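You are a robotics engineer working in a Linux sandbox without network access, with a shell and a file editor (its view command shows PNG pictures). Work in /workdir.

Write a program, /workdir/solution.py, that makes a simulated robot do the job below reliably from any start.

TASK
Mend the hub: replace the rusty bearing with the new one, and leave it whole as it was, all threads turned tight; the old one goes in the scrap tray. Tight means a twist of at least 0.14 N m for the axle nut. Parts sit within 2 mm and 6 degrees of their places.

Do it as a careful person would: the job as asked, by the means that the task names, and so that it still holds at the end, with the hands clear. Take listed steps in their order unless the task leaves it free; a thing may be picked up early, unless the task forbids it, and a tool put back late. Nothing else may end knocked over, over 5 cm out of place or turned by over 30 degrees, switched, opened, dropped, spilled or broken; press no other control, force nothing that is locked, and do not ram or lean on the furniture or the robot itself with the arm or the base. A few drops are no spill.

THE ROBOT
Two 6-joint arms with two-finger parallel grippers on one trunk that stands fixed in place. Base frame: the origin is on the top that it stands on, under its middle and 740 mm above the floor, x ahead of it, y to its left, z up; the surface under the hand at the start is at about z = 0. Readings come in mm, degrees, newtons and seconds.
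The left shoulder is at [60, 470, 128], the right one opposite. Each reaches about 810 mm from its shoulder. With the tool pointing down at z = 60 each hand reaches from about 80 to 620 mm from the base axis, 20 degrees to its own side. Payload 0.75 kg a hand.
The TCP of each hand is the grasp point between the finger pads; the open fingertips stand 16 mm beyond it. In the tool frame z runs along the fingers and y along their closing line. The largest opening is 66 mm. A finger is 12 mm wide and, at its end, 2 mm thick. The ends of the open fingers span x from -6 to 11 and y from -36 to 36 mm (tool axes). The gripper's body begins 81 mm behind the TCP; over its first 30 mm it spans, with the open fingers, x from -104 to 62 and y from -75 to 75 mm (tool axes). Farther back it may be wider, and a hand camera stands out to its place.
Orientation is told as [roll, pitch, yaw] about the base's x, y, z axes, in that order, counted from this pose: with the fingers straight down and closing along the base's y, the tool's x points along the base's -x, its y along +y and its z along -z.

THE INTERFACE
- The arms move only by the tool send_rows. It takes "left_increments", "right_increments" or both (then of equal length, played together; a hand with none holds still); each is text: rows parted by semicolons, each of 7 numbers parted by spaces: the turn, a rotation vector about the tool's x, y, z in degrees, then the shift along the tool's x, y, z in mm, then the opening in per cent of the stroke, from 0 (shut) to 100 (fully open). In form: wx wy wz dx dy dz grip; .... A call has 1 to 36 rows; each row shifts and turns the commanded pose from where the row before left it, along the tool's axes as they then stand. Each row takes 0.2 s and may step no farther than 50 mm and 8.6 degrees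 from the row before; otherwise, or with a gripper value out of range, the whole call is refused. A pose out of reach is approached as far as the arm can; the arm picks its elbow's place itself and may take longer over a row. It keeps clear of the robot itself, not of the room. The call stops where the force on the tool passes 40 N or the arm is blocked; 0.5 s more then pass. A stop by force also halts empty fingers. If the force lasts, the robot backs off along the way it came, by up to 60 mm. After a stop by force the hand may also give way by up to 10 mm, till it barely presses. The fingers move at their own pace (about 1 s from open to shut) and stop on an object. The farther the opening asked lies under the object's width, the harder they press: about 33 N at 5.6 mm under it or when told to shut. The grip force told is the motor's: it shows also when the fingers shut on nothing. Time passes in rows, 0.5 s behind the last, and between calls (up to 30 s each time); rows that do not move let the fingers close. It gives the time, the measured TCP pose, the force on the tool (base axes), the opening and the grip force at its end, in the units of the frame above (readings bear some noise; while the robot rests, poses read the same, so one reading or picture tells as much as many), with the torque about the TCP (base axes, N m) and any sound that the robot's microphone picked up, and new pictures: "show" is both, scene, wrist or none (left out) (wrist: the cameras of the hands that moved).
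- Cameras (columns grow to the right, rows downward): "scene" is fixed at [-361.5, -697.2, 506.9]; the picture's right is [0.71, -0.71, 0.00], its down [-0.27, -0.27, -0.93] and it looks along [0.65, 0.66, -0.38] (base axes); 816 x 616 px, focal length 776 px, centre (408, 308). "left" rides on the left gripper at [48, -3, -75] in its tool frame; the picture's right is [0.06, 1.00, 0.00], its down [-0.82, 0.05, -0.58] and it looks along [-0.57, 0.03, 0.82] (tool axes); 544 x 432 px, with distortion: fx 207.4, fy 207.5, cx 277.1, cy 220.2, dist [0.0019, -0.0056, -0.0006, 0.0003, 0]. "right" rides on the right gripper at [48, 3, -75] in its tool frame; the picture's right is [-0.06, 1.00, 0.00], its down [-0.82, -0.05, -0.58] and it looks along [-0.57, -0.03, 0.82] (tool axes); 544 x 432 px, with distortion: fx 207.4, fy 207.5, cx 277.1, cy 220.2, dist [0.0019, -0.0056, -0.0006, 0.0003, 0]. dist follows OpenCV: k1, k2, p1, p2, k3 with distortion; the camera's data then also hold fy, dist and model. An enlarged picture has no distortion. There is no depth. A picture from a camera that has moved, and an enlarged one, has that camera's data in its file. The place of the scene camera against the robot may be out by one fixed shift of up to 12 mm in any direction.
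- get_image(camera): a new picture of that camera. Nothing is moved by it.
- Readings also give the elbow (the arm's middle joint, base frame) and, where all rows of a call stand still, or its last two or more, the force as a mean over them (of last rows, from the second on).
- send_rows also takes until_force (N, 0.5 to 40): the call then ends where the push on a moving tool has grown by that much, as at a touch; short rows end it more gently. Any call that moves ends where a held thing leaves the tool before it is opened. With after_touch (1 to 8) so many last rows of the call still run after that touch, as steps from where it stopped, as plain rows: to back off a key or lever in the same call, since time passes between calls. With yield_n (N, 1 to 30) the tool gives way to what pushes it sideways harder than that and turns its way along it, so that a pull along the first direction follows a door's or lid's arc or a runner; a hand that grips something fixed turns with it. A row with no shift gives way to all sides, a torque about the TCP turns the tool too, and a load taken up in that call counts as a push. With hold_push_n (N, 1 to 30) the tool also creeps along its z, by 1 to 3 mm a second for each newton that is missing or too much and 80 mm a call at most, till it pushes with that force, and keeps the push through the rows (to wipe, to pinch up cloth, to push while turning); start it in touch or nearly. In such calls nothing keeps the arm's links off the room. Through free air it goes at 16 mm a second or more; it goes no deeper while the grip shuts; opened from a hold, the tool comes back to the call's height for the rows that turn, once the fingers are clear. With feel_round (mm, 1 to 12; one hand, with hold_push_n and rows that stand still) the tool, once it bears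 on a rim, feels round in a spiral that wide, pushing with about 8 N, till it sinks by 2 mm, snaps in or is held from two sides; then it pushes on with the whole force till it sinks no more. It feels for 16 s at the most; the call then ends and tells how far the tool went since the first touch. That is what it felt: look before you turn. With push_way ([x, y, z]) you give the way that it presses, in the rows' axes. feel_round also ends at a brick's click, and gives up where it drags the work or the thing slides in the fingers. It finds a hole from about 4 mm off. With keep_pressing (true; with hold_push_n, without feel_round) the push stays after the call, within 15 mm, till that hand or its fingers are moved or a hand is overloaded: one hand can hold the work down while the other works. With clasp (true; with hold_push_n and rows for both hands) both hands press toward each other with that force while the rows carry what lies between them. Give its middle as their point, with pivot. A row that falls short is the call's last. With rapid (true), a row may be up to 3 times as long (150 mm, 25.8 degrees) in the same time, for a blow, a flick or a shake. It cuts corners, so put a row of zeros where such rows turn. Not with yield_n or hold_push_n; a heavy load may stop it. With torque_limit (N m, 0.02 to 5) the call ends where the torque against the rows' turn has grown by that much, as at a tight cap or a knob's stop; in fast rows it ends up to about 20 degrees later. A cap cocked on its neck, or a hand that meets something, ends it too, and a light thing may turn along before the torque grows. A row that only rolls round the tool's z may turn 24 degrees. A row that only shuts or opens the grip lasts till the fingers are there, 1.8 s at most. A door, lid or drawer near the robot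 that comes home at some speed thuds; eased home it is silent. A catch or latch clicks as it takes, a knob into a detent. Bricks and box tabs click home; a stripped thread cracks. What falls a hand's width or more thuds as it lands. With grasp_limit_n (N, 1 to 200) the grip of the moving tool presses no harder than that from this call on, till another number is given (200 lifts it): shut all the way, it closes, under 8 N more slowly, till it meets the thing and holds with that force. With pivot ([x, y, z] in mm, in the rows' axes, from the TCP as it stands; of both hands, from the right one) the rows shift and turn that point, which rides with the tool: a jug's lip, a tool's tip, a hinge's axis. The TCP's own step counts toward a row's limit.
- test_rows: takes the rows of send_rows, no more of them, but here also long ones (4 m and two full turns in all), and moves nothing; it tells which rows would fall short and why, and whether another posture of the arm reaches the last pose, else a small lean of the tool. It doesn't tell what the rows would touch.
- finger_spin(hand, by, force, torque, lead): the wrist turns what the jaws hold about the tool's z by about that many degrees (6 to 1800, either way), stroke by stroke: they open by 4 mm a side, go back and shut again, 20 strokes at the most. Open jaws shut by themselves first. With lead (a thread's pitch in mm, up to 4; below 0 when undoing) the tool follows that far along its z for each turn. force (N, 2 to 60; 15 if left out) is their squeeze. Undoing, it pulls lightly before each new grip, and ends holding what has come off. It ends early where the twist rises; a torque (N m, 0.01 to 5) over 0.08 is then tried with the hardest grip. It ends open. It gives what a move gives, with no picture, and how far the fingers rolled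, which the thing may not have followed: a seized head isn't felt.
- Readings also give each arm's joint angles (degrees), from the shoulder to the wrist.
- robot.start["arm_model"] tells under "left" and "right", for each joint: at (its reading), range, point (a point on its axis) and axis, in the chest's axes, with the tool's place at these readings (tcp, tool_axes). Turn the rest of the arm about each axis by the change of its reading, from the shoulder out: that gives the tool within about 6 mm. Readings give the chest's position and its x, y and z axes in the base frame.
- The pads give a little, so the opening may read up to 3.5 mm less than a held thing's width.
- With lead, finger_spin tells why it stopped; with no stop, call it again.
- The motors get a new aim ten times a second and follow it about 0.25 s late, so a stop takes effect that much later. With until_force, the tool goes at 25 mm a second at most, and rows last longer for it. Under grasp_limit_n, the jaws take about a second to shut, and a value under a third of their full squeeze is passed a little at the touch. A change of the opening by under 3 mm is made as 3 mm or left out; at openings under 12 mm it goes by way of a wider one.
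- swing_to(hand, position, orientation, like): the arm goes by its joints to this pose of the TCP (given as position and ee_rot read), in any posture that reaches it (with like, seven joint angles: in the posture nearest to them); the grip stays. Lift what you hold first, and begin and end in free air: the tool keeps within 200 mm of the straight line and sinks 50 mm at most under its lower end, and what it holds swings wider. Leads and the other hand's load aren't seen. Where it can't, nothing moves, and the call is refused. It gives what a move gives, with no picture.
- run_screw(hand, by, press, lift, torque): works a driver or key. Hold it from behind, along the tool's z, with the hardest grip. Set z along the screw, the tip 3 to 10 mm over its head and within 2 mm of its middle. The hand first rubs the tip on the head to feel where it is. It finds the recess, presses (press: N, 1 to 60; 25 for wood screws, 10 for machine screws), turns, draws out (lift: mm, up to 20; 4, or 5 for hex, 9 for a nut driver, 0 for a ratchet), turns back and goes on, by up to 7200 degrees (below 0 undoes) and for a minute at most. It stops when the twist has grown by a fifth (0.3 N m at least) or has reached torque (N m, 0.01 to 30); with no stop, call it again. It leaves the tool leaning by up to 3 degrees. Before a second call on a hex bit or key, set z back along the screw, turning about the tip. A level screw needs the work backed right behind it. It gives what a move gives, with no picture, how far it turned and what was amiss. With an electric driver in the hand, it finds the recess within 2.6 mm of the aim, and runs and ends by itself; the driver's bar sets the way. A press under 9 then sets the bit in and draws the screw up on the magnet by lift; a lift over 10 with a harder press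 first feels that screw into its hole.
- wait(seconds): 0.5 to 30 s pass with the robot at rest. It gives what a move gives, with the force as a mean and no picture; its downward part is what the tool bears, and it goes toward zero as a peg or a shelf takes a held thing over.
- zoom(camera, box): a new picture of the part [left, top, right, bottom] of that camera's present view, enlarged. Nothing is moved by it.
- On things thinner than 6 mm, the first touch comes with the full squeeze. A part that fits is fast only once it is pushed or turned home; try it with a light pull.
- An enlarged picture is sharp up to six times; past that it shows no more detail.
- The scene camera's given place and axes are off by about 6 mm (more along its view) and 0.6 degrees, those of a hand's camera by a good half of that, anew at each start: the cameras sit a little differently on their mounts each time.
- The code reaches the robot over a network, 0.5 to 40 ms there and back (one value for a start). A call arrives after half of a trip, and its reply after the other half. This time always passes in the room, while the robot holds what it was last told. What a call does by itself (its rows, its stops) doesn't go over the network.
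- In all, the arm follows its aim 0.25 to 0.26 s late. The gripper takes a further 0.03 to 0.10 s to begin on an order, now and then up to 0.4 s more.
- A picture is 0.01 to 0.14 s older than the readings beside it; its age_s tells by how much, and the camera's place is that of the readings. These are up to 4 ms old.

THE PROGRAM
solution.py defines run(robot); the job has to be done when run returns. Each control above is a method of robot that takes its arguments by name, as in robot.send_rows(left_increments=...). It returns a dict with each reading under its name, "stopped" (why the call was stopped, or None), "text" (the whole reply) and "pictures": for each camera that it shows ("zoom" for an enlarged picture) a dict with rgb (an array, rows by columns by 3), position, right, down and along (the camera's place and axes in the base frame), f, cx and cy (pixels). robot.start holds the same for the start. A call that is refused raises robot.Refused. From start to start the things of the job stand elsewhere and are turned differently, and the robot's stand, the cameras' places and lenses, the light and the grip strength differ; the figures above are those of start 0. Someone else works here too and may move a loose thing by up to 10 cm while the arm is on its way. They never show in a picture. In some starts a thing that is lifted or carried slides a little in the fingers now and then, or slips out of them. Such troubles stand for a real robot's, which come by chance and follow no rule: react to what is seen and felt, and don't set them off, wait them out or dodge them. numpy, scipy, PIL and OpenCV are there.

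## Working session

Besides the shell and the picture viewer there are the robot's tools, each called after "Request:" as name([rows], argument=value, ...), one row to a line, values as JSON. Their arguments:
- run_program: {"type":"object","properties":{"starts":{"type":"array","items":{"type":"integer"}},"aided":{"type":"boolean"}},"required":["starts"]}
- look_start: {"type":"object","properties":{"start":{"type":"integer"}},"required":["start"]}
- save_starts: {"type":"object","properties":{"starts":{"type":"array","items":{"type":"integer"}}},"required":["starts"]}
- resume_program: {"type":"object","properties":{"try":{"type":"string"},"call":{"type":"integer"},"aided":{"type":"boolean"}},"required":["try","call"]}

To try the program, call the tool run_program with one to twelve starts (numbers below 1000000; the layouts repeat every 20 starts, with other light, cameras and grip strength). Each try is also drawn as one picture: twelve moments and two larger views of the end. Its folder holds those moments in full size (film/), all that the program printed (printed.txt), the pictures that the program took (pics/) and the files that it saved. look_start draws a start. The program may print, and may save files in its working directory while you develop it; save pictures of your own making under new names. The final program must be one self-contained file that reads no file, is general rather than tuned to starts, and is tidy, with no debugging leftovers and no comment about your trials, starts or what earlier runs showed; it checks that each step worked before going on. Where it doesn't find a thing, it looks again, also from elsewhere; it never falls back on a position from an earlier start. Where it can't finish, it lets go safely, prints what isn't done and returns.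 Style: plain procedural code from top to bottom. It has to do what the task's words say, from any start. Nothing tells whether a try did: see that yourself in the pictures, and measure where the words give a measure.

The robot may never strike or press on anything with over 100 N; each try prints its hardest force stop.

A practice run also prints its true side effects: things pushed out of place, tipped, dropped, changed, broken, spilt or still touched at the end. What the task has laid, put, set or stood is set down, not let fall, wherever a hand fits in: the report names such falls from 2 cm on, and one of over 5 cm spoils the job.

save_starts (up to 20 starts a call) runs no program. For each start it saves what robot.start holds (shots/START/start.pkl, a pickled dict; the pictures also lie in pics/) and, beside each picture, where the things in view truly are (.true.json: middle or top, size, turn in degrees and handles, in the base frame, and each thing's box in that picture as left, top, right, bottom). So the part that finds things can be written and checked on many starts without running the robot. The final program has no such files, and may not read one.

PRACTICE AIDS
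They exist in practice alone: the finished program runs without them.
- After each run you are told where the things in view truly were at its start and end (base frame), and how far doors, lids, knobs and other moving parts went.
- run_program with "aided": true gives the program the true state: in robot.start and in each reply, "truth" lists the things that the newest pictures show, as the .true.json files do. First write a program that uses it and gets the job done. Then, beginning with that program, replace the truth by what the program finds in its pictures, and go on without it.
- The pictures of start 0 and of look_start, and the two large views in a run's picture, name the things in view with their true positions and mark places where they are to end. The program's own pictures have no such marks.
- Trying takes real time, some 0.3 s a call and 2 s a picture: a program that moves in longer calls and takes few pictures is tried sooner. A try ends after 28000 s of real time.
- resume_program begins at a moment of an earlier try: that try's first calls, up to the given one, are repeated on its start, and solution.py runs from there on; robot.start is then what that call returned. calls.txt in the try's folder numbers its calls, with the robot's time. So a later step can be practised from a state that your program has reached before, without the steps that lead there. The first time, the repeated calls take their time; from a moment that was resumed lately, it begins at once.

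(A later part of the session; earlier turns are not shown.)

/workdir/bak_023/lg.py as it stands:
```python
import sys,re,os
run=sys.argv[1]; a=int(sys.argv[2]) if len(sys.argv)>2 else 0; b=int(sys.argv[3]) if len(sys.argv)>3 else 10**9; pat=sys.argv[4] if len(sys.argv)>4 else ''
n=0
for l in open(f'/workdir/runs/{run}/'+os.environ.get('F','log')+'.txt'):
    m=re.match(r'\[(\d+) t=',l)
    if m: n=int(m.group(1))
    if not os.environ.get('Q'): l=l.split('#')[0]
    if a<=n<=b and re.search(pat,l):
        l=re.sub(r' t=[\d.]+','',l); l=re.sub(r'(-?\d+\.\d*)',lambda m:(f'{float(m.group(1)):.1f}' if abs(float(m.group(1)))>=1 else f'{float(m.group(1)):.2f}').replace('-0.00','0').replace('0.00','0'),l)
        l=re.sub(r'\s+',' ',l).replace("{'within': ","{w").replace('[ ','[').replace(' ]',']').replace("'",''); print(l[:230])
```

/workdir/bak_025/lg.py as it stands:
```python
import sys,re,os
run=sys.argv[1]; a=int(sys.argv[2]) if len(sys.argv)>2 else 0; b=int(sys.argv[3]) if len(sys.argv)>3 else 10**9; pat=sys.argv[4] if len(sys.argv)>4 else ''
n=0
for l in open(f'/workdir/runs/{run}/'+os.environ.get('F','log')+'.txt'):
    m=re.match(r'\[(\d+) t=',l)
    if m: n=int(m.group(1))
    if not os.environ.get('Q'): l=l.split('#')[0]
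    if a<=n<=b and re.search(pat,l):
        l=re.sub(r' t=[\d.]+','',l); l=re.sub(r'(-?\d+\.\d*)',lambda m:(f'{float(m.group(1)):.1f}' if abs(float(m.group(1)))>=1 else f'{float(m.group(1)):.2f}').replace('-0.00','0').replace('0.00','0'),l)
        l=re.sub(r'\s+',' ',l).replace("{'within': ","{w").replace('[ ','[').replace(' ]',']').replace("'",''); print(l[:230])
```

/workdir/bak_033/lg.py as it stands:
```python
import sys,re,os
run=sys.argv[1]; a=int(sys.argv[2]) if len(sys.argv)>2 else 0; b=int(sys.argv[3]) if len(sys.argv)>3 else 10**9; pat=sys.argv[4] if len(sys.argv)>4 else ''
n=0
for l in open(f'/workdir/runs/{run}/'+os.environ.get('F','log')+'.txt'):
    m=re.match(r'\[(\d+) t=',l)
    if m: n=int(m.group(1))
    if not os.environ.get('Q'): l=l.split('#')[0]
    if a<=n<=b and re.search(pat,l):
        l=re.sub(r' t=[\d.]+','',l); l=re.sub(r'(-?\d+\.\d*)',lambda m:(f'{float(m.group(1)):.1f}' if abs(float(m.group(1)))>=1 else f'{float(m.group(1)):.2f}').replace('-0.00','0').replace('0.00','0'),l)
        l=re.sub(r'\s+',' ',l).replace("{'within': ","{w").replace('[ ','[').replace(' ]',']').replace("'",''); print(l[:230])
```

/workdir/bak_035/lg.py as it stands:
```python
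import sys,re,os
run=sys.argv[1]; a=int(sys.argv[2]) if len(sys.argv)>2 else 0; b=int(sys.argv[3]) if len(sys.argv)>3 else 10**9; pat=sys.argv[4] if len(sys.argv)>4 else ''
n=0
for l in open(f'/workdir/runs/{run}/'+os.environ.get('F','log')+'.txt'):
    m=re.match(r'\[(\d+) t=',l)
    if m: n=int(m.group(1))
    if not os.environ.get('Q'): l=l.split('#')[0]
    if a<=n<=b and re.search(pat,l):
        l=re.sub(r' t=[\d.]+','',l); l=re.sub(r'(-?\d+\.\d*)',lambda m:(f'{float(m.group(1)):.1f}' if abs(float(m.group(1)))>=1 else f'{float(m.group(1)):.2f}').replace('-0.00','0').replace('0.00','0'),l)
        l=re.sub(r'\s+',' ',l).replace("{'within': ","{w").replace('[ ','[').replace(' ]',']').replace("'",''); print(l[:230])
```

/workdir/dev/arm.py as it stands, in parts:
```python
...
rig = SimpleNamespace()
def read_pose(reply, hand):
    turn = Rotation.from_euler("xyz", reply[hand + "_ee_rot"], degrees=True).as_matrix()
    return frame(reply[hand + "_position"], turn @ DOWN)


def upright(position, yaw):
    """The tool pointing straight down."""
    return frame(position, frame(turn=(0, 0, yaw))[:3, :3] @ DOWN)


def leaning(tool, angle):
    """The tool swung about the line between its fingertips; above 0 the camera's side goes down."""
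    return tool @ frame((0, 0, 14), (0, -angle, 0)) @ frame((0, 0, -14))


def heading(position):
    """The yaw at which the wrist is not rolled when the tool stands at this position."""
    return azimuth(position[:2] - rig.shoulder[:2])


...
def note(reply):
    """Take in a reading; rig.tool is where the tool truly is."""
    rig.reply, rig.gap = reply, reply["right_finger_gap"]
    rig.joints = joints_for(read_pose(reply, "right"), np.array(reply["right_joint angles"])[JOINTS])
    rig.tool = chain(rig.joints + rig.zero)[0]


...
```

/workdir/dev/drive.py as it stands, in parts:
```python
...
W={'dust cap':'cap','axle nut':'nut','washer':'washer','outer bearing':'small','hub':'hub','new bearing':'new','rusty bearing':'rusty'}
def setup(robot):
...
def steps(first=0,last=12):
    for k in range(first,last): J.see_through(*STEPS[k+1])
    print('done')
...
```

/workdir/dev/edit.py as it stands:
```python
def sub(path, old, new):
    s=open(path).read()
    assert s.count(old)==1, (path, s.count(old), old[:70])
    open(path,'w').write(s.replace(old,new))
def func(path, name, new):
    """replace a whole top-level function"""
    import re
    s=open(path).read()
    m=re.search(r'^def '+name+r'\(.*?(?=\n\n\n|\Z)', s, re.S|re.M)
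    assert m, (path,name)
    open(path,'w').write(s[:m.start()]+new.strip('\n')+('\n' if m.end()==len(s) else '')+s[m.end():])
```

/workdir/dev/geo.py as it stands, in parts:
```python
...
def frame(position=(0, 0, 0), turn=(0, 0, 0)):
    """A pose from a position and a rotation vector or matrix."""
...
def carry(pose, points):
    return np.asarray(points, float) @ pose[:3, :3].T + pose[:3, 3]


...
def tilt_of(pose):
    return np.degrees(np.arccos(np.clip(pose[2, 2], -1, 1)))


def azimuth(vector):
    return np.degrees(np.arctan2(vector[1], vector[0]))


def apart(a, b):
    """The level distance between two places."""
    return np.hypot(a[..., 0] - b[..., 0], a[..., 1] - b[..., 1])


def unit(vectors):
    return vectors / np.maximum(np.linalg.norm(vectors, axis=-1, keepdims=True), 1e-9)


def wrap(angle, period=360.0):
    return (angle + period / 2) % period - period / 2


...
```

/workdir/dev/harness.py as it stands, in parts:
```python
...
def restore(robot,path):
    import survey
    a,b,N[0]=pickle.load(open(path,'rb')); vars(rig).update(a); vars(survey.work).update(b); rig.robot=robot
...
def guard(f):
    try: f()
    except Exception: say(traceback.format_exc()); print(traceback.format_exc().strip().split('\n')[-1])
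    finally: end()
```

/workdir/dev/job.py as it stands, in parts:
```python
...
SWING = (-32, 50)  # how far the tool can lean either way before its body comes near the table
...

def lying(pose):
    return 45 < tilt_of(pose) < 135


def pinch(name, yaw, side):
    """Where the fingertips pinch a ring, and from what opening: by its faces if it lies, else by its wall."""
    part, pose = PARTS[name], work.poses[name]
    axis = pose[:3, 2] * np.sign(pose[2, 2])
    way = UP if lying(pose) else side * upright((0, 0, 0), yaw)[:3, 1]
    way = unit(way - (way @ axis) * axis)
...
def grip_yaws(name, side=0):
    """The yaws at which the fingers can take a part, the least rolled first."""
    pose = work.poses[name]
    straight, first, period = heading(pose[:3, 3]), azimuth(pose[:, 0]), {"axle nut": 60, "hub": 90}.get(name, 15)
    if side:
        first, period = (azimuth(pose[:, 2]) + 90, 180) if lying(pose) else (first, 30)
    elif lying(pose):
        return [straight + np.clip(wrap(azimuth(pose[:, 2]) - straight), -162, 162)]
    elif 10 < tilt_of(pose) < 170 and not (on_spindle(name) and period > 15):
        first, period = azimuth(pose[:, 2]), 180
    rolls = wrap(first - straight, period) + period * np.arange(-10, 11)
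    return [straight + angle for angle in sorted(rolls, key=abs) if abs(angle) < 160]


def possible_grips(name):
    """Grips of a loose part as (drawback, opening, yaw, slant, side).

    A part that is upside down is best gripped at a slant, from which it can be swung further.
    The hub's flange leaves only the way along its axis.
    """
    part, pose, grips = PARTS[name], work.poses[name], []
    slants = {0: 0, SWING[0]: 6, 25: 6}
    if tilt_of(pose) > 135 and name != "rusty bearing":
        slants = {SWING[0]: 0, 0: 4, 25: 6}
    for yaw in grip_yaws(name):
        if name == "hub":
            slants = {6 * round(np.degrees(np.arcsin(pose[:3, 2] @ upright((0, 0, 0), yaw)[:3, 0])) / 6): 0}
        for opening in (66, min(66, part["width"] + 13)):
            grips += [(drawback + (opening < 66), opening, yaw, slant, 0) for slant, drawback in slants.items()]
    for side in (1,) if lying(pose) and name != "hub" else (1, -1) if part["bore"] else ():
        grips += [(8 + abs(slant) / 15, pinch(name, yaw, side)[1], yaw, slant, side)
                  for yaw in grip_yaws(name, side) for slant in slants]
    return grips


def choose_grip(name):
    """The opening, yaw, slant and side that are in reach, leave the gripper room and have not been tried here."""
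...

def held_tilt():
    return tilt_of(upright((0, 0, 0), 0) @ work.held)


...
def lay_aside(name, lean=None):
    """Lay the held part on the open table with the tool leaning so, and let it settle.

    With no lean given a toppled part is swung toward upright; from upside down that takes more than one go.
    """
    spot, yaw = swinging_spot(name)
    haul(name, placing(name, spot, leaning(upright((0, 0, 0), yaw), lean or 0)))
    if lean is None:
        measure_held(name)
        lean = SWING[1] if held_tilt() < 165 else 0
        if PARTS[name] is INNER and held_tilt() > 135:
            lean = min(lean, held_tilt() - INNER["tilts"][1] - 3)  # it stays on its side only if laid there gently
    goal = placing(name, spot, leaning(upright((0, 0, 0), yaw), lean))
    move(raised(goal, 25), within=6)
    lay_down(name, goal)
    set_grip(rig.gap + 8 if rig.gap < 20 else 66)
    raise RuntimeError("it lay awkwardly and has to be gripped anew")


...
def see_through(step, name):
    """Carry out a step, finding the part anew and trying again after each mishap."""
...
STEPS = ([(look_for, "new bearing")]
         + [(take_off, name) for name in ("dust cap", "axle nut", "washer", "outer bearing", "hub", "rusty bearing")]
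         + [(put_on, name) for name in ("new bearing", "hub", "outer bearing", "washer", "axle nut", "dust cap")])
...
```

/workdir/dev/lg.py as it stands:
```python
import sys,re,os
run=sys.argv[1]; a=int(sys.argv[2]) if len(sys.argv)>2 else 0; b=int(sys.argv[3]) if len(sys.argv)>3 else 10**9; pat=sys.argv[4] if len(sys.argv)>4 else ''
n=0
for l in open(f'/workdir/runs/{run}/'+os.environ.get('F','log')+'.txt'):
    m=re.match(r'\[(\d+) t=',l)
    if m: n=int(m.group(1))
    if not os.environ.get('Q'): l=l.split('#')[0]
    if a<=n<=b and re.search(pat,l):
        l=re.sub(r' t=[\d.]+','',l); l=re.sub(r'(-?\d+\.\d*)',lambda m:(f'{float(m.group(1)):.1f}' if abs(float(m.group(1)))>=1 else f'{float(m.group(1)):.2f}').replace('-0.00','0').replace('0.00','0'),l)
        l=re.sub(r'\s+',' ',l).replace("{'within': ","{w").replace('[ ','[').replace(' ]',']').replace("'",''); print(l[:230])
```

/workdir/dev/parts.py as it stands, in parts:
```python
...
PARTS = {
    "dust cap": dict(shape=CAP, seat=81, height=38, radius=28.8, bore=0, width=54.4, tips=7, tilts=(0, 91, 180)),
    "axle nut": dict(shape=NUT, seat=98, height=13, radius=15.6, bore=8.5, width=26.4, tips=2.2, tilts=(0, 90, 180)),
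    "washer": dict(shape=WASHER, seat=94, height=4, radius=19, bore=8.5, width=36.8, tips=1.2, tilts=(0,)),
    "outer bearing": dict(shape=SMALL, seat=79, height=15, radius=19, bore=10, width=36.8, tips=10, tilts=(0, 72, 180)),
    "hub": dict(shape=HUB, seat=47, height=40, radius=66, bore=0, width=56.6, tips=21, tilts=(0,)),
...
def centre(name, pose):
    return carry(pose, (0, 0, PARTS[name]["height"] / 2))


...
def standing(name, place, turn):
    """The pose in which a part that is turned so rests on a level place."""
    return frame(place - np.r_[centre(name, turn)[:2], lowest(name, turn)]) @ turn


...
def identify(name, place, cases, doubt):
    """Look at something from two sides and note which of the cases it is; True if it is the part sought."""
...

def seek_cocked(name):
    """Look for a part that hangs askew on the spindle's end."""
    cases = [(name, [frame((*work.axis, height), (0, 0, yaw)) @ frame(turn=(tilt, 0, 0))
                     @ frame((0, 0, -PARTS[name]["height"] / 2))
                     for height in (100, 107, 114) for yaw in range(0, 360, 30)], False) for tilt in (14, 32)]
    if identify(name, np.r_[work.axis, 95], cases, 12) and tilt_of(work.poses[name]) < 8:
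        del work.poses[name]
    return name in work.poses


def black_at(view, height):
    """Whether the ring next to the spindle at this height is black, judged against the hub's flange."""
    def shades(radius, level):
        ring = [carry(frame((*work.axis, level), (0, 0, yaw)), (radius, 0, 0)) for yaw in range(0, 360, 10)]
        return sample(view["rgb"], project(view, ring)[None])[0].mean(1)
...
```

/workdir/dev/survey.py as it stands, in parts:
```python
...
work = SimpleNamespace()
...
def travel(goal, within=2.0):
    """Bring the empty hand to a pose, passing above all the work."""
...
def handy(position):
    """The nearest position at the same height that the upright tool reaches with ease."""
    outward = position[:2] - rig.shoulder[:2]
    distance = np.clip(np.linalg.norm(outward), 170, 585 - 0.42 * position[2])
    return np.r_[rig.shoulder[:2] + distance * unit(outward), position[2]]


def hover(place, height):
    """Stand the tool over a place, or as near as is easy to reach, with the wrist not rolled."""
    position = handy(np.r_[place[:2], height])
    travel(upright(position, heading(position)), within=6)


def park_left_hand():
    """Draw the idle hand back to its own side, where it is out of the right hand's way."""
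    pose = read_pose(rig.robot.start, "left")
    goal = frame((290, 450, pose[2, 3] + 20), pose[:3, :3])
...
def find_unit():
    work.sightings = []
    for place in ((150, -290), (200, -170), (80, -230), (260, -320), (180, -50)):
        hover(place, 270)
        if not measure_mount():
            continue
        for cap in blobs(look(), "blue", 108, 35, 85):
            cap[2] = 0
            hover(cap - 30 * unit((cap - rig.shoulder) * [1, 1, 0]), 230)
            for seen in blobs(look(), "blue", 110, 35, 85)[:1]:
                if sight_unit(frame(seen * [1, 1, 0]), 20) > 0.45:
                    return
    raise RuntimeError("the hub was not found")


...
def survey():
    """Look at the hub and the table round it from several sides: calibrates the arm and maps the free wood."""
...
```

```bash
cd /workdir/dev; python lg.py 036_start391 736 756 '' | cut -c1-190; python lg.py 036_start378 236 252 'move|creep|choose|roll' | cut -c1-190;  python lg.py 036_start378 276 306 'move|choose|roll|haul' | cut -c1-190
```

```text
[736] set_grip (0) -> None | tool [180.1 -97.9 146.7 0.31 0.21 -108.3] gap 0 F [-2.1, -3.7, -0.70] 
[736] haul (outer bearing, [182.5 -98.8 26.2 -0.17 -0.06 -108.3]) RAISED INJECTED at r=21 /small 212 -229 18 t73 y-128 
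[736] lower_on (outer bearing) RAISED INJECTED at r=21 /small 212 -229 18 t73 y-128 
[736] PRINT outer bearing: INJECTED at r=21 /small 212 -229 18 t73 y-128 
[738] move ([179.5 -97.9 155.0 0.41 0.18 -108.3]) {w8} -> 0 | tool [176.7 -97.5 152.5 0.90 0.63 -108.3] gap 0 F [-0.30, -1.3, -5.5] 
[739] set_grip (66) -> None | tool [177.1 -97.1 152.9 0.86 0.54 -108.3] gap 65.9 F [0.90, 1.6, 0.50] 
[739] get_clear (outer bearing) -> [179.7 -98.9 120.5] 
[740] move ([182.4 -99.6 170.0 0 0 -108.3], 6) -> 0 | tool [179.7 -96.7 167.8 0.32 0.53 -108.4] gap 65.9 F [-0.80, 0.90, -4.7] 
[741] view 108 
[741] locate (hub, {}, ([182.4 -99.1 47.8 -0.15 -0.05 0.16]), 3, (3, 3, 0.40, 0.80, 0.80, 3), (., .)) -> ([182.7 -98.1 48.0 -0.43 -0.84 -0.01], 0.70, 5.0) 
[741] measure (hub, 3) -> True 
[742] view 109 
[742] locate (outer bearing, {}, [11], 2, (1, 1, 1.5, 3, 3, 3), (., ., .)) -> ([181.3 -99.4 81.7 0.15 -2.4 -0.12], 0.45, -0.03) 
[742] seek_on_spindle (outer bearing) -> False 
[743] move ([182.4 -99.6 170.0 0 0 -108.3], 6) -> 0 | tool [182.8 -99.8 169.5 0.03 -0.21 -108.3] gap 65.9 F [2.5, 11.4, 1.6] 
[744] view 110 
[744] locate (outer bearing, {}, [36], 12, (4, 4, 2, 6, 6, 6), (., ., .)) -> ([181.7 -110.8 108.8 -7.0 12.7 -150.0], 0.55, 1.1) 
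[744] locate (outer bearing, {}, ([181.7 -110.8 108.8 -6.1 13.2 -154.0], [181.7 -110.8 108.8 -7.0 12.7 -150.0], [181.7 -110.8 108.8 -7.8 12.2 -146.0]), 4, (4, 4, 2, 6, 6, 6), (., ., .)) -> (
[744] locate (outer bearing, {}, [36], 12, (4, 4, 2, 6, 6, 6), (., ., .)) -> ([183.1 -100.7 102.4 -17.6 -25.9 -31.0], 0.54, 0.96) 
[744] locate (outer bearing, {}, ([183.1 -100.7 102.4 -19.4 -24.6 -35.0], [183.1 -100.7 102.4 -17.6 -25.9 -31.0], [183.1 -100.7 102.4 -15.8 -27.0 -27.0]), 4, (4, 4, 2, 6, 6, 6), (., ., .)) -
[745] roll (70) -> None | tool [183.2 -100.2 169.6 -0.12 -0.20 -177.3] gap 65.9 F [3.9, 10.8, 1.7] 
[746] view 111 
[746] locate (outer bearing, {}, ([181.7 -110.9 109.1 -7.3 13.1 -151.0]), 6, (4, 4, 2, 6, 6, 6), (., ., .)) -> ([183.5 -106.2 110.1 -9.8 16.5 -150.8], 0.25, -2.1) 
[746] confirm ({}, 1.1, 0.75, outer bearing, [181.7 -110.9 109.1 -7.3 13.1 -151.0], (4, 4, 2, 6, 6, 6)) -> (0, outer bearing, [183.5 -106.2 110.1 -9.8 16.5 -150.8]) 
[746] seek_cocked (outer bearing) -> False 
[747] move ([179.7 -98.9 190.0 0 0 -107.9], 6) -> 0 | tool [180.8 -99.7 188.4 0.32 0.32 -108.2] gap 65.9 F [-0.20, -1.5, -4.8] 
[748] view 112 
[748] strangers . -> ([400.0 -240.4 0]) 
[748] perched . -> () 
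[749] move ([400.0 -240.4 155.0 0 0 -146.0], 6) -> 0 | tool [400.5 -239.3 153.2 0.52 -0.60 -145.7] gap 65.9 F [-8.6, -5.1, -2.2] 
[750] view 113 
[750] locate (outer bearing, {}, ([400.0 -240.4 0 0 0 0]), 25, (4, 4, 1, 0.40, 0.40, 6), ()) -> ([417.1 -235.2 -0.15 0.01 0.02 -0.01], 0.10, -3.9) 
[750] locate (outer bearing, {}, ([417.1 -235.2 -0.15 0.01 0.02 -4.0], [417.1 -235.2 -0.15 0.01 0.02 -0.01], [417.1 -235.2 -0.15 0.01 0.02 4.0]), 4, (4, 4, 1, 0.40, 0.40, 6), ()) -> ([418.3 
[750] locate (outer bearing, {}, [36], 25, (4, 4, 1, 0.40, 0.40, 6), ()) -> ([389.3 -235.1 15.1 -7.5 54.0 -172.1], 0.21, -2.5) 
[750] locate (outer bearing, {}, ([389.3 -235.1 15.1 -3.8 54.4 -176.1], [389.3 -235.1 15.1 -7.5 54.0 -172.1], [389.3 -235.1 15.1 -11.3 53.4 -168.1]), 4, (4, 4, 1, 0.40, 0.40, 6), ()) -> ([39
[750] locate (outer bearing, {}, ([400.0 -240.4 15.0 0 0 0]), 25, (4, 4, 1, 0.40, 0.40, 6), ()) -> ([383.8 -246.5 15.0 -0.04 0.02 0], 0.04, -5.4) 
[750] locate (outer bearing, {}, ([383.8 -246.5 15.0 -0.03 0.02 -4.0], [383.8 -246.5 15.0 -0.04 0.02 0], [383.8 -246.5 15.0 -0.04 0.02 4.0]), 4, (4, 4, 1, 0.40, 0.40, 6), ()) -> ([380.1 -246
[750] locate (dust cap, {}, ([400.0 -240.4 0 0 0 0]), 25, (4, 4, 1, 0.40, 0.40, 6), ()) -> ([382.6 -215.6 0.06 0.02 0.04 1.4], 0.04, -6.3) 
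[750] locate (dust cap, {}, ([382.6 -215.6 0.06 0.03 0.04 -2.6], [382.6 -215.6 0.06 0.02 0.04 1.4], [382.6 -215.6 0.06 0.02 0.04 5.4]), 4, (4, 4, 1, 0.40, 0.40, 6), ()) -> ([383.1 -218.5 -0.
[750] locate (axle nut, {}, ([400.0 -240.4 0 0 0 0], [400.0 -240.4 0 0 0 20.0], [400.0 -240.4 0 0 0 40.0]), 25, (4, 4, 1, 0.40, 0.40, 6), ()) -> ([394.8 -224.9 -0.01 0.01 -0.01 51.6], 0.14, 
[750] locate (axle nut, {}, ([394.8 -224.9 -0.01 0.01 -0.01 47.6], [394.8 -224.9 -0.01 0.01 -0.01 51.6], [394.8 -224.9 -0.01 0.01 -0.01 55.6]), 4, (4, 4, 1, 0.40, 0.40, 6), ()) -> ([393.1 -2
[750] locate (washer, {}, ([400.0 -240.4 0 0 0 0]), 25, (4, 4, 1, 0.40, 0.40, 6), ()) -> ([411.1 -233.3 0.15 0 0 0], 0.10, -3.4) 
[750] locate (washer, {}, ([411.1 -233.3 0.15 0 0 -4.0], [411.1 -233.3 0.15 0 0 0], [411.1 -233.3 0.15 0 0 4.0]), 4, (4, 4, 1, 0.40, 0.40, 6), ()) -> ([408.7 -232.9 0.31 0 -0.02 4.0], 0.12, 
[750] locate (outer bearing, {}, [18], 25, (4, 4, 2, 6, 6, 6), ()) -> ([416.9 -235.7 4.2 -12.2 4.5 -100.6], 0.11, -3.7) 
[750] locate (outer bearing, {}, ([416.9 -235.7 4.2 -11.9 5.4 -104.6], [416.9 -235.7 4.2 -12.2 4.5 -100.6], [416.9 -235.7 4.2 -12.5 3.6 -96.6]), 4, (4, 4, 2, 6, 6, 6), ()) -> ([413.5 -235.8 
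[750] locate (outer bearing, {}, [18], 25, (4, 4, 2, 6, 6, 6), ()) -> ([385.1 -236.1 8.0 -9.7 36.9 -162.5], 0.14, -3.4) 
[750] locate (outer bearing, {}, ([385.1 -236.1 8.0 -7.1 37.5 -166.5], [385.1 -236.1 8.0 -9.7 36.9 -162.5], [385.1 -236.1 8.0 -12.2 36.1 -158.5]), 4, (4, 4, 2, 6, 6, 6), ()) -> ([389.2 -235.
[750] locate (outer bearing, {}, [18], 25, (4, 4, 2, 6, 6, 6), ()) -> ([410.4 -232.9 11.9 -28.1 36.3 -141.5], 0.15, -3.1) 
[750] locate (outer bearing, {}, ([410.4 -232.9 11.9 -25.5 38.2 -145.5], [410.4 -232.9 11.9 -28.1 36.3 -141.5], [410.4 -232.9 11.9 -30.5 34.3 -137.5]), 4, (4, 4, 2, 6, 6, 6), ()) -> ([407.8 
[750] locate (outer bearing, {}, [36], 25, (4, 4, 2, 6, 6, 6), ()) -> ([426.6 -242.1 15.5 -5.3 56.4 -174.8], 0.71, 2.7) 
[750] locate (outer bearing, {}, ([426.6 -242.1 15.5 -1.4 56.7 -178.8], [426.6 -242.1 15.5 -5.3 56.4 -174.8], [426.6 -242.1 15.5 -9.2 55.9 -170.8]), 4, (4, 4, 2, 6, 6, 6), ()) -> ([426.5 -24
[750] locate (outer bearing, {}, [18], 25, (4, 4, 2, 6, 6, 6), ()) -> ([377.2 -238.6 19.6 8.8 56.1 171.2], 0.75, 3.4) 
[750] locate (outer bearing, {}, ([377.2 -238.6 19.6 12.6 55.4 167.2], [377.2 -238.6 19.6 8.8 56.1 171.2], [377.2 -238.6 19.6 4.8 56.6 175.2]), 4, (4, 4, 2, 6, 6, 6), ()) -> ([374.1 -238.1 1
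[750] locate (outer bearing, {}, [18], 25, (4, 4, 2, 6, 6, 6), ()) -> ([428.0 -227.8 22.7 -5.3 56.4 5.2], 0.77, 3.7) 
[750] locate (outer bearing, {}, ([428.0 -227.8 22.7 -1.3 56.7 1.2], [428.0 -227.8 22.7 -5.3 56.4 5.2], [428.0 -227.8 22.7 -9.2 55.9 9.2]), 4, (4, 4, 2, 6, 6, 6), ()) -> ([428.3 -227.8 22.8 
[750] locate (outer bearing, {}, [18], 25, (4, 4, 2, 6, 6, 6), ()) -> ([374.4 -228.0 23.3 -22.3 40.4 33.1], 0.14, -3.6) 
[750] locate (outer bearing, {}, ([374.4 -228.0 23.3 -19.4 41.9 29.1], [374.4 -228.0 23.3 -22.3 40.4 33.1], [374.4 -228.0 23.3 -25.1 38.8 37.1]), 4, (4, 4, 2, 6, 6, 6), ()) -> ([371.0 -228.1
[750] locate (outer bearing, {}, [18], 25, (4, 4, 2, 6, 6, 6), ()) -> ([372.9 -230.3 22.7 -12.7 30.0 20.9], 0.13, -4.0) 
[750] locate (outer bearing, {}, ([372.9 -230.3 22.7 -10.6 30.8 16.9], [372.9 -230.3 22.7 -12.7 30.0 20.9], [372.9 -230.3 22.7 -14.8 29.1 24.9]), 4, (4, 4, 2, 6, 6, 6), ()) -> ([368.8 -230.1
[750] locate (outer bearing, {}, [18], 25, (4, 4, 2, 6, 6, 6), ()) -> ([394.3 -232.3 18.6 2.5 18.2 -19.0], 0.10, -4.6) 
[750] locate (outer bearing, {}, ([394.3 -232.3 18.6 3.7 17.9 -23.0], [394.3 -232.3 18.6 2.5 18.2 -19.0], [394.3 -232.3 18.6 1.2 18.3 -15.0]), 4, (4, 4, 2, 6, 6, 6), ()) -> ([394.4 -232.3 18
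[751] roll (70) -> None | tool [401.9 -237.2 154.4 0.24 -0.81 144.8] gap 65.9 F [-0.90, -0.70, 0.70] 
[752] view 114 
[752] locate (outer bearing, {}, ([428.3 -227.8 22.8 -5.3 56.4 5.2]), 6, (4, 4, 2, 6, 6, 6), ()) -> ([430.8 -231.6 22.6 -1.9 55.9 1.8], 0.10, -4.0) 
[752] confirm ({}, 2.7, 0.75, outer bearing, [428.3 -227.8 22.8 -5.3 56.4 5.2], (4, 4, 2, 6, 6, 6)) -> (0, outer bearing, [430.8 -231.6 22.6 -1.9 55.9 1.8]) 
[752] locate (outer bearing, {}, ([374.1 -238.1 19.1 8.7 56.1 171.2]), 6, (4, 4, 2, 6, 6, 6), ()) -> ([379.7 -241.9 19.1 10.2 55.7 169.7], 0.08, -3.8) 
[752] confirm ({}, 2.6, 0.75, outer bearing, [374.1 -238.1 19.1 8.7 56.1 171.2], (4, 4, 2, 6, 6, 6)) -> (0, outer bearing, [379.7 -241.9 19.1 10.2 55.7 169.7]) 
[752] locate (outer bearing, {}, ([426.5 -242.2 15.8 -5.3 56.4 -174.8]), 6, (4, 4, 2, 6, 6, 6), ()) -> ([425.0 -245.4 15.8 -8.3 56.2 -171.8], 0.13, -3.3) 
[752] confirm ({}, 2.0, 0.75, outer bearing, [426.5 -242.2 15.8 -5.3 56.4 -174.8], (4, 4, 2, 6, 6, 6)) -> (0, outer bearing, [425.0 -245.4 15.8 -8.3 56.2 -171.8]) 
[752] seek_at (outer bearing, [400.0 -240.4 0], 25) -> False 
[753] move ([147.4 -256.6 230.0 0 0 -112.3], 6) -> 0 | tool [146.9 -258.7 232.1 0.08 -1.2 -112.6] gap 65.9 F [3.7, 5.9, 3.2] 
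[754] view 115 
[754] strangers . -> ([162.1 -274.3 0], [218.9 -220.7 0], [250.0 -254.9 0]) 
[754] perched . -> () 
[755] move ([218.9 -220.7 155.0 0 0 -122.5], 6) -> 0 | tool [217.1 -219.4 155.3 0.30 0.41 -122.2] gap 65.9 F [-3.6, -6.4, -2.3] 
[756] view 116 
[756] locate (outer bearing, {}, ([218.9 -220.7 0 0 0 0]), 25, (4, 4, 1, 0.40, 0.40, 6), (., ., ., ., ., .)) -> ([220.7 -227.8 -0.30 -0.02 0.03 -0.09], 0.23, -2.3) 
[756] locate (outer bearing, {}, ([220.7 -227.8 -0.30 -0.02 0.04 -4.1], [220.7 -227.8 -0.30 -0.02 0.03 -0.09], [220.7 -227.8 -0.30 -0.02 0.03 3.9]), 4, (4, 4, 1, 0.40, 0.40, 6), (., ., ., .,
[756] locate (outer bearing, {}, [36], 25, (4, 4, 1, 0.40, 0.40, 6), (., ., ., ., ., .)) -> ([215.2 -223.0 14.8 43.4 -33.0 52.7], 0.67, 2.1) 
[756] locate (outer bearing, {}, ([215.2 -223.0 14.8 41.0 -36.0 48.7], [215.2 -223.0 14.8 43.4 -33.0 52.7], [215.2 -223.0 14.8 45.6 -29.9 56.7]), 4, (4, 4, 1, 0.40, 0.40, 6), (., ., ., ., .,
[756] locate (outer bearing, {}, ([218.9 -220.7 15.0 0 0 0]), 25, (4, 4, 1, 0.40, 0.40, 6), (., ., ., ., ., .)) -> ([217.3 -224.4 15.0 0.02 0.01 -0.02], 0.23, -2.8) 
[756] locate (outer bearing, {}, ([217.3 -224.4 15.0 0.02 0.01 -4.0], [217.3 -224.4 15.0 0.02 0.01 -0.02], [217.3 -224.4 15.0 0.02 0.01 4.0]), 4, (4, 4, 1, 0.40, 0.40, 6), (., ., ., ., ., .)
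[756] locate (dust cap, {}, ([218.9 -220.7 0 0 0 0]), 25, (4, 4, 1, 0.40, 0.40, 6), (., ., ., ., .)) -> ([236.4 -231.9 0.20 0.07 -0.15 -1.6], 0.12, -5.0) 
[756] locate (dust cap, {}, ([236.4 -231.9 0.20 0.06 -0.16 -5.6], [236.4 -231.9 0.20 0.07 -0.15 -1.6], [236.4 -231.9 0.20 0.08 -0.15 2.4]), 4, (4, 4, 1, 0.40, 0.40, 6), (., ., ., ., .)) -> (
[756] locate (axle nut, {}, ([218.9 -220.7 0 0 0 0], [218.9 -220.7 0 0 0 20.0], [218.9 -220.7 0 0 0 40.0]), 25, (4, 4, 1, 0.40, 0.40, 6), (., ., ., ., .)) -> ([219.9 -222.0 -0.11 0.02 0.02 4
[756] locate (axle nut, {}, ([219.9 -222.0 -0.11 0.02 0.02 37.1], [219.9 -222.0 -0.11 0.02 0.02 41.1], [219.9 -222.0 -0.11 0.01 0.02 45.1]), 4, (4, 4, 1, 0.40, 0.40, 6), (., ., ., ., .)) -> 
[756] locate (washer, {}, ([218.9 -220.7 0 0 0 0]), 25, (4, 4, 1, 0.40, 0.40, 6), (., ., ., ., .)) -> ([221.1 -220.1 -0.15 0 0.02 0.01], 0.27, -1.6) 
[756] locate (washer, {}, ([221.1 -220.1 -0.15 0 0.02 -4.0], [221.1 -220.1 -0.15 0 0.02 0.01], [221.1 -220.1 -0.15 0 0.02 4.0]), 4, (4, 4, 1, 0.40, 0.40, 6), (., ., ., ., .)) -> ([221.1 -220
[756] locate (outer bearing, {}, [18], 25, (4, 4, 2, 6, 6, 6), (., ., ., ., ., .)) -> ([220.7 -224.6 3.0 -0.83 -15.6 -2.1], 0.31, -1.5) 
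[756] locate (outer bearing, {}, ([220.7 -224.6 3.0 -1.9 -15.5 -6.1], [220.7 -224.6 3.0 -0.83 -15.6 -2.1], [220.7 -224.6 3.0 0.26 -15.7 1.9]), 4, (4, 4, 2, 6, 6, 6), (., ., ., ., ., .)) -> (
[756] locate (outer bearing, {}, [18], 25, (4, 4, 2, 6, 6, 6), (., ., ., ., ., .)) -> ([223.2 -230.4 8.8 22.9 -16.8 58.7], 0.33, -1.2) 
[756] locate (outer bearing, {}, ([223.2 -230.4 8.8 21.7 -18.4 54.7], [223.2 -230.4 8.8 22.9 -16.8 58.7], [223.2 -230.4 8.8 24.0 -15.2 62.7]), 4, (4, 4, 2, 6, 6, 6), (., ., ., ., ., .)) -> (
[756] locate (outer bearing, {}, [18], 25, (4, 4, 2, 6, 6, 6), (., ., ., ., ., .)) -> ([219.9 -223.9 10.7 30.2 -34.4 40.0], 0.30, -1.5) 
[756] locate (outer bearing, {}, ([219.9 -223.9 10.7 27.7 -36.4 36.0], [219.9 -223.9 10.7 30.2 -34.4 40.0], [219.9 -223.9 10.7 32.5 -32.2 44.0]), 4, (4, 4, 2, 6, 6, 6), (., ., ., ., ., .)) -
[756] locate (outer bearing, {}, [36], 25, (4, 4, 2, 6, 6, 6), (., ., ., ., ., .)) -> ([215.0 -223.0 15.2 43.6 -33.1 54.4], 0.75, 2.9) 
[756] locate (outer bearing, {}, ([215.0 -223.0 15.2 41.2 -36.0 50.4], [215.0 -223.0 15.2 43.6 -33.1 54.4], [215.0 -223.0 15.2 45.8 -29.9 58.4]), 4, (4, 4, 2, 6, 6, 6), (., ., ., ., ., .)) -
[756] locate (outer bearing, {}, [18], 25, (4, 4, 2, 6, 6, 6), (., ., ., ., ., .)) -> ([223.2 -231.0 18.9 55.6 -13.7 -103.8], 0.35, -1.0) 
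[756] locate (outer bearing, {}, ([223.2 -231.0 18.9 54.5 -17.5 -107.8], [223.2 -231.0 18.9 55.6 -13.7 -103.8], [223.2 -231.0 18.9 56.4 -9.7 -99.8]), 4, (4, 4, 2, 6, 6, 6), (., ., ., ., ., .
[756] locate (outer bearing, {}, [18], 25, (4, 4, 2, 6, 6, 6), (., ., ., ., ., .)) -> ([227.1 -231.9 22.1 38.4 -39.7 -136.3], 0.37, -0.88) 
[756] locate (outer bearing, {}, ([227.1 -231.9 22.1 35.6 -42.3 -140.3], [227.1 -231.9 22.1 38.4 -39.7 -136.3], [227.1 -231.9 22.1 41.1 -36.9 -132.3]), 4, (4, 4, 2, 6, 6, 6), (., ., ., ., .,
[756] locate (outer bearing, {}, [18], 25, (4, 4, 2, 6, 6, 6), (., ., ., ., ., .)) -> ([217.6 -226.1 22.2 -39.9 22.5 61.5], 0.35, -1.2) 
[756] locate (outer bearing, {}, ([217.6 -226.1 22.2 -38.2 25.2 57.5], [217.6 -226.1 22.2 -39.9 22.5 61.5], [217.6 -226.1 22.2 -41.3 19.6 65.5]), 4, (4, 4, 2, 6, 6, 6), (., ., ., ., ., .)) -
[756] locate (outer bearing, {}, [18], 25, (4, 4, 2, 6, 6, 6), (., ., ., ., ., .)) -> ([220.6 -228.8 21.5 -29.1 10.8 63.5], 0.32, -1.7) 
[756] locate (outer bearing, {}, ([220.6 -228.8 21.5 -28.3 12.9 59.5], [220.6 -228.8 21.5 -29.1 10.8 63.5], [220.6 -228.8 21.5 -29.8 8.8 67.5]), 4, (4, 4, 2, 6, 6, 6), (., ., ., ., ., .)) ->
[756] locate (outer bearing, {}, [18], 25, (4, 4, 2, 6, 6, 6), (., ., ., ., ., .)) -> ([223.1 -228.5 18.7 -15.4 0.19 100.1], 0.27, -2.4) 
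[756] locate (outer bearing, {}, ([223.1 -228.5 18.7 -15.3 1.3 96.1], [223.1 -228.5 18.7 -15.4 0.19 100.1], [223.1 -228.5 18.7 -15.4 -0.88 104.1]), 4, (4, 4, 2, 6, 6, 6), (., ., ., ., ., .))
[237] move ([325.2 -288.8 39.8 -30.1 3.8 -7.2]) {w1.5} -> 1 | tool [325.6 -289.1 39.9 -30.1 3.9 -7.2] gap 18.3 F [3.2, 4.5, -1.7] 
[239] creep ([330.4 -289.5 31.4 -30.1 3.8 -7.2]) {stride: 6, give: 5, free: 3} -> True | tool [329.8 -290.4 31.5 -30.0 3.9 -7.1] gap 18.3 F [-6.8, -4.5, 7.8] 
[243] move ([338.9 -289.3 20.8 -30.1 4.2 -8.0]) {w0.50} -> 2 | tool [343.4 -283.8 30.9 -31.2 3.1 -8.5] gap 18.3 F [-6.8, -3.9, 18.3] 
[246] move ([344.1 -281.5 155.0 -31.6 2.5 -8.1]) {w8} -> 0 | tool [342.7 -282.8 148.3 -31.2 3.4 -8.3] gap 0 F [-0.70, 0.50, -5.2] 
[248] roll (138.8) -> None | tool [343.1 -283.1 150.2 -31.3 3.5 -140.5] gap 66.0 F [-1.4, -1.1, -5.5] 
[249] move ([350.4 -279.5 190.0 0 0 -146.8], 6) -> 0 | tool [354.6 -282.2 184.9 0.33 0.49 -147.2] gap 66.0 F [-6.2, -3.6, -3.4] 
[251] move ([248.6 -84.2 155.0 0 0 -116.0], 6) -> 0 | tool [246.5 -82.0 153.3 -0.41 0.56 -116.1] gap 66.0 F [-4.8, -10.6, -3.4] 
[277] move ([342.1 -263.2 39.5 -30.2 2.6 -4.8]) {w1.5} -> 1 | tool [341.0 -262.6 39.1 -30.3 2.5 -4.9] gap 18.3 F [0.10, -1.8, -2.0] 
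[290] move ([354.4 -264.2 20.8 -30.3 2.3 -4.3]) {w0.50} -> 9 | tool [356.7 -261.4 26.0 -31.0 1.6 -4.0] gap 17.7 F [4.5, 2.9, 19.8] 
[293] move ([356.2 -263.2 50.3 -30.7 2.0 -4.5]) {w8} -> 1 | tool [355.3 -264.9 49.4 -30.5 2.6 -4.7] gap 3.9 F [-0.10, 0.10, -6.8] 
[297] haul (axle nut, [121.5 -215.8 23.9 -29.3 8.1 -15.4]) -> None | tool [124.0 -213.6 119.3 -30.0 8.8 -14.6] gap 3.9 F [2.9, -8.1, -1.3] 
[298] move ([121.5 -215.8 48.9 -29.3 8.1 -15.4]) {w6} -> 0 | tool [125.7 -220.9 45.0 -30.0 9.6 -14.5] gap 3.9 F [-0.40, 1.6, 3.4] 
[299] move ([121.5 -215.8 32.9 -29.3 8.1 -15.4]) {w2} -> 0 | tool [122.7 -216.4 32.4 -29.4 8.3 -15.7] gap 3.9 F [0.80, 1.0, 3.9] 
```

View /workdir/runs/036_start391/film.png

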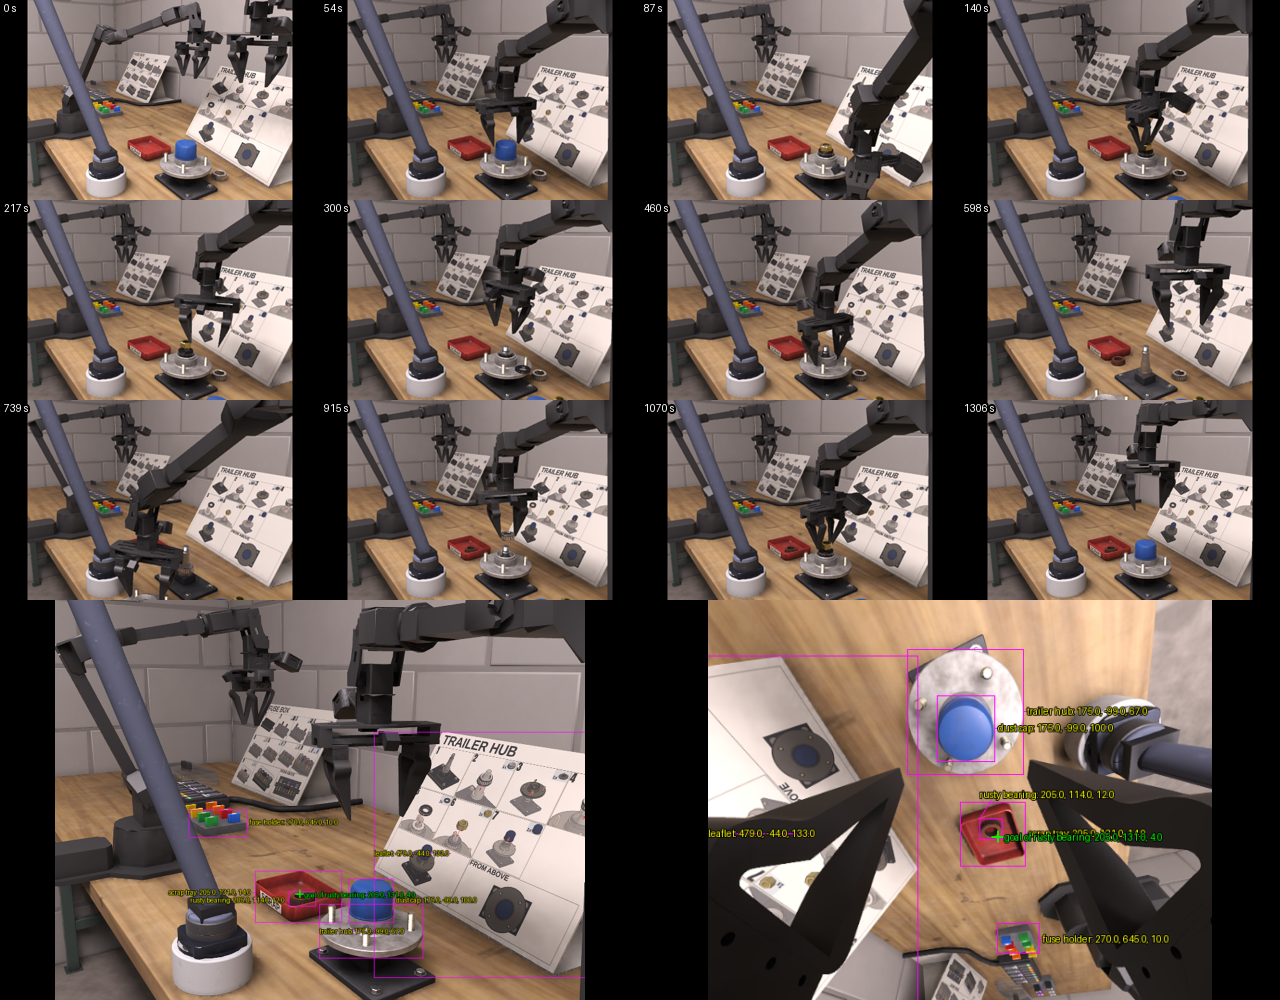

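```bash
cd /workdir/dev; cat > /tmp/e4.py <<'EOF'
import sys; sys.path.insert(0,'/workdir/dev')
from edit import *
P='/workdir/dev/parts.py'; J='/workdir/dev/job.py'; S='/workdir/dev/survey.py'
func(S,'hover','''
def hover(place, height):
    """Stand the tool over a place, or as near as reach and tall things allow, with the wrist not rolled."""
    position = handy(np.r_[place[:2], height])
    for _ in range(25):
        if (apart(position, work.tall) < 90).any():
            position[:2] += 10 * unit(work.axis - position[:2])
    travel(upright(position, heading(position)), within=6)
''')
sub(S,"    work.sightings = []\n","    work.sightings, work.tall = [], np.zeros((0, 4))\n")
sub(J,'''        return [straight + np.clip(wrap(azimuth(pose[:, 2]) - straight), -162, 162)]''',
'''        return [straight + np.clip(wrap(azimuth(pose[:, 2]) + back - straight), -162, 162) for back in (0, 180)]''')
func(J,'possible_grips','''
def possible_grips(name):
    """Grips of a loose part as (drawback, opening, yaw, slant, side).

    A part that is upside down is best gripped at a slant, and one that lies from the side, from which
    it can be swung furthest toward upright. The hub's flange leaves only the way along its axis.
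    """
    part, pose, grips = PARTS[name], work.poses[name], []
    slants = {0: 0, SWING[0]: 6, 25: 6}
    if tilt_of(pose) > 135 and name != "rusty bearing":
        slants = {SWING[0]: 0, 0: 4 + 12 * (work.attempt > 1), 25: 6 + 12 * (work.attempt > 1)}
    for rank, yaw in enumerate(grip_yaws(name)):
        if name == "hub":
            slants = {6 * round(np.degrees(np.arcsin(pose[:3, 2] @ upright((0, 0, 0), yaw)[:3, 0])) / 6): 0}
        for opening in (66, min(66, part["width"] + 13)):
            grips += [(drawback + (opening < 66) + 12 * rank * lying(pose), opening, yaw, slant, 0)
                      for slant, drawback in slants.items()]
    for side in (1,) if lying(pose) and name != "hub" else (1, -1) if part["bore"] else ():
        grips += [(8 + abs(slant) / 15, pinch(name, yaw, side)[1], yaw, slant, side)
                  for yaw in grip_yaws(name, side) for slant in slants]
    return grips
''')
sub(J,'''        lean = SWING[1] if held_tilt() < 165 else 0
''','''        lean = min(SWING, key=held_tilt) if held_tilt() < 165 else 0
''')
func(J,'held_tilt','''
def held_tilt(lean=0):
    """How the held part is tilted when the tool leans so."""
    return tilt_of(leaning(upright((0, 0, 0), 0), lean) @ work.held)
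''')
EOF
python /tmp/e4.py; python -c "import job"; python lg.py 036_start387 164 215 'confirm|seek_|PRINT|perched' | cut -c1-170 | head -30
```

```text
[164] PRINT axle nut: INJECTED at r=21 /axle 185 -187 112 t90 y11 
[170] seek_on_spindle (axle nut) -> False 
[172] seek_cocked (axle nut) -> False 
[174] perched . -> ([185.6 -149.9 63.7]) 
[176] seek_at (axle nut, [185.6 -149.9 63.7], 25) -> False 
[178] perched . -> () 
[180] perched . -> ([174.0 -149.0 63.7], [205.9 -192.4 63.7]) 
[184] confirm ({}, 1.9, 1, new bearing, [179.9 -192.2 63.7 0.04 0 -0.02], (4, 4, 1, 0.40, 0.40, 6)) -> (0, new bearing, [180.1 -190.5 63.8 0.05 0.03 0]) 
[184] confirm ({}, 1.0, 0.75, axle nut, [184.1 -189.4 76.5 9.9 -53.6 1.5], (4, 4, 2, 6, 6, 6)) -> (0, axle nut, [179.6 -195.4 76.5 9.9 -53.6 1.5]) 
[184] confirm ({}, 0.87, 0.75, axle nut, [184.4 -190.3 74.5 7.9 -45.4 -7.0], (4, 4, 2, 6, 6, 6)) -> (0, axle nut, [179.9 -196.3 74.5 7.9 -45.4 -7.0]) 
[184] confirm ({}, 0.85, 0.98, axle nut, [189.9 -199.5 81.7 0.53 -28.6 -174.2], (4, 4, 2, 6, 6, 6)) -> (0, axle nut, [185.9 -202.2 81.7 0.35 -28.2 165.6]) 
[184] confirm ({}, 0.77, 0.75, axle nut, [185.8 -201.0 81.6 5.1 -44.6 165.6], (4, 4, 2, 6, 6, 6)) -> (0, axle nut, [181.3 -206.7 81.6 5.1 -44.6 165.6]) 
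[184] seek_at (axle nut, [205.9 -192.4 63.7], 25) -> False 
[186] seek_at (axle nut, [148.5 -77.8 0], 25) -> False 
[188] perched . -> () 
[190] seek_at (axle nut, [278.2 -103.2 0], 25) -> False 
[192] perched . -> ([212.8 -175.2 63.7]) 
[196] confirm ({}, 1.6, 1.3, axle nut, [185.7 -201.1 76.7 -0.02 0.02 -3.9], (4, 4, 1, 0.40, 0.40, 6)) -> (0, axle nut, [185.7 -201.1 76.7 -0.02 0.02 -3.9]) 
[196] confirm ({}, 1.1, 0.98, axle nut, [188.4 -193.8 81.4 28.7 13.1 -92.8], (4, 4, 2, 6, 6, 6)) -> (0, axle nut, [188.4 -193.8 81.4 28.7 13.1 -92.8]) 
[196] confirm ({}, 1.1, 1, axle nut, [186.4 -196.3 63.7 -0.03 0.02 16.5], (4, 4, 1, 0.40, 0.40, 6)) -> (0, axle nut, [186.4 -196.3 63.7 -0.03 0.02 16.5]) 
[196] confirm ({}, 0.81, 0.75, axle nut, [182.8 -199.4 76.8 52.2 -15.6 75.2], (4, 4, 2, 6, 6, 6)) -> (2.3, axle nut, [186.0 -198.0 76.8 50.7 -20.5 68.0]) 
[196] confirm ({}, 0.67, 0.75, axle nut, [189.1 -190.7 78.4 -8.1 56.7 8.1], (4, 4, 2, 6, 6, 6)) -> (0, axle nut, [188.8 -188.6 78.4 -9.4 56.4 9.8]) 
[196] seek_at (axle nut, [212.8 -175.2 63.7], 25) -> False 
[198] perched . -> ([203.9 -185.7 63.7]) 
[200] perched . -> ([200.1 -172.3 63.7]) 
[204] confirm ({}, 1.9, 1, new bearing, [179.8 -194.7 63.7 0.07 0.01 -3.5], (4, 4, 1, 0.40, 0.40, 6)) -> (0, new bearing, [179.8 -194.7 63.7 0.07 0.01 -3.5]) 
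[204] confirm ({}, 1.2, 0.75, axle nut, [186.3 -193.1 81.5 10.7 45.6 5.8], (4, 4, 2, 6, 6, 6)) -> (0, axle nut, [181.2 -197.9 81.5 10.7 45.6 5.8]) 
[204] confirm ({}, 1.1, 0.75, axle nut, [182.9 -205.0 73.9 17.4 44.1 177.5], (4, 4, 2, 6, 6, 6)) -> (0, axle nut, [184.5 -204.4 74.0 15.8 45.0 160.8]) 
[204] confirm ({}, 1.1, 0.98, axle nut, [185.4 -200.8 81.2 0.42 -33.1 157.0], (4, 4, 2, 6, 6, 6)) -> (0, axle nut, [185.4 -200.8 81.2 0.42 -33.1 127.8]) 
[204] confirm ({}, 0.93, 0.98, axle nut, [185.5 -190.9 79.4 -6.7 9.8 32.7], (4, 4, 2, 6, 6, 6)) -> (0, axle nut, [185.5 -190.9 79.4 -6.7 9.8 26.9]) 
```

```bash
cd /workdir/dev; cat > /tmp/e5.py <<'EOF'
import sys; sys.path.insert(0,'/workdir/dev')
from edit import *
P='/workdir/dev/parts.py'; J='/workdir/dev/job.py'; S='/workdir/dev/survey.py'
func(P,'seek_cocked','''
def seek_cocked(name):
    """Look for a part that hangs askew on the spindle's end, or the nut on edge beside it."""
    turns = [frame(turn=(0, 0, yaw)) for yaw in range(0, 360, 30)]
    cases = [(name, [frame((*work.axis, height)) @ turn @ frame(turn=(tilt, 0, 0))
                     @ frame((0, 0, -PARTS[name]["height"] / 2))
                     for height in (100, 107, 114) for turn in turns], False) for tilt in (14, 32)]
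    if name == "axle nut":
        cases.append((name, [standing(name, carry(turn, (0, side, 0)) + (*work.axis, PARTS[name]["seat"]),
                                      turn @ frame(turn=(90, 0, 0))) for side in (-16, 16) for turn in turns], False))
    if identify(name, np.r_[work.axis, 95], cases, 12) and tilt_of(work.poses[name]) < 8:
        del work.poses[name]
    return name in work.poses
''')
func(P,'on_spindle','''
def lying(pose):
    return 45 < tilt_of(pose) < 135


def on_spindle(name):
    pose = work.poses.get(name)
    return pose is not None and apart(centre(name, pose), work.axis) < (11 if lying(pose) else 20)
''')
sub(J,'''def lying(pose):
    return 45 < tilt_of(pose) < 135


''','')
EOF
python /tmp/e5.py; python -c "import job"; cat >> drive.py <<'EOF'
def recover(robot,path,k,last=None):
    """from a moment at which the part of step k has just been dropped"""
    robot=setup(robot)
    def body():
        H.restore(robot,path); rig.command=read_pose(robot.start,'right'); note(robot.start); rig.load=0; rig.grip=0
        step,name=STEPS[k]; work.poses.pop(name,None); first=[1]
        def st(n):
            if first: first.pop(); raise RuntimeError('dropped')
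            step(n)
        H.WATCH[0]=W[name]; STEPS.append((st,name)); J.see_through(st,name); STEPS.pop(); print('step done')
        steps(k,last or k)
    H.guard(body)
EOF
cat > ../solution.py <<'EOF'
import sys
sys.path.insert(0,'/workdir/dev')
import drive
def run(robot):
    drive.recover(robot,'/workdir/runs/036_start387/s1.pkl',2)
EOF
sed -n 160,166p ../runs/036_start387/calls.txt | cut -c1-120
```

```text
160 201.9 s send_rows
161 202.8 s send_rows
162 203.5 s send_rows
163 203.5 s get_image
164 205.0 s send_rows
165 205.8 s send_rows
166 206.5 s send_rows
```

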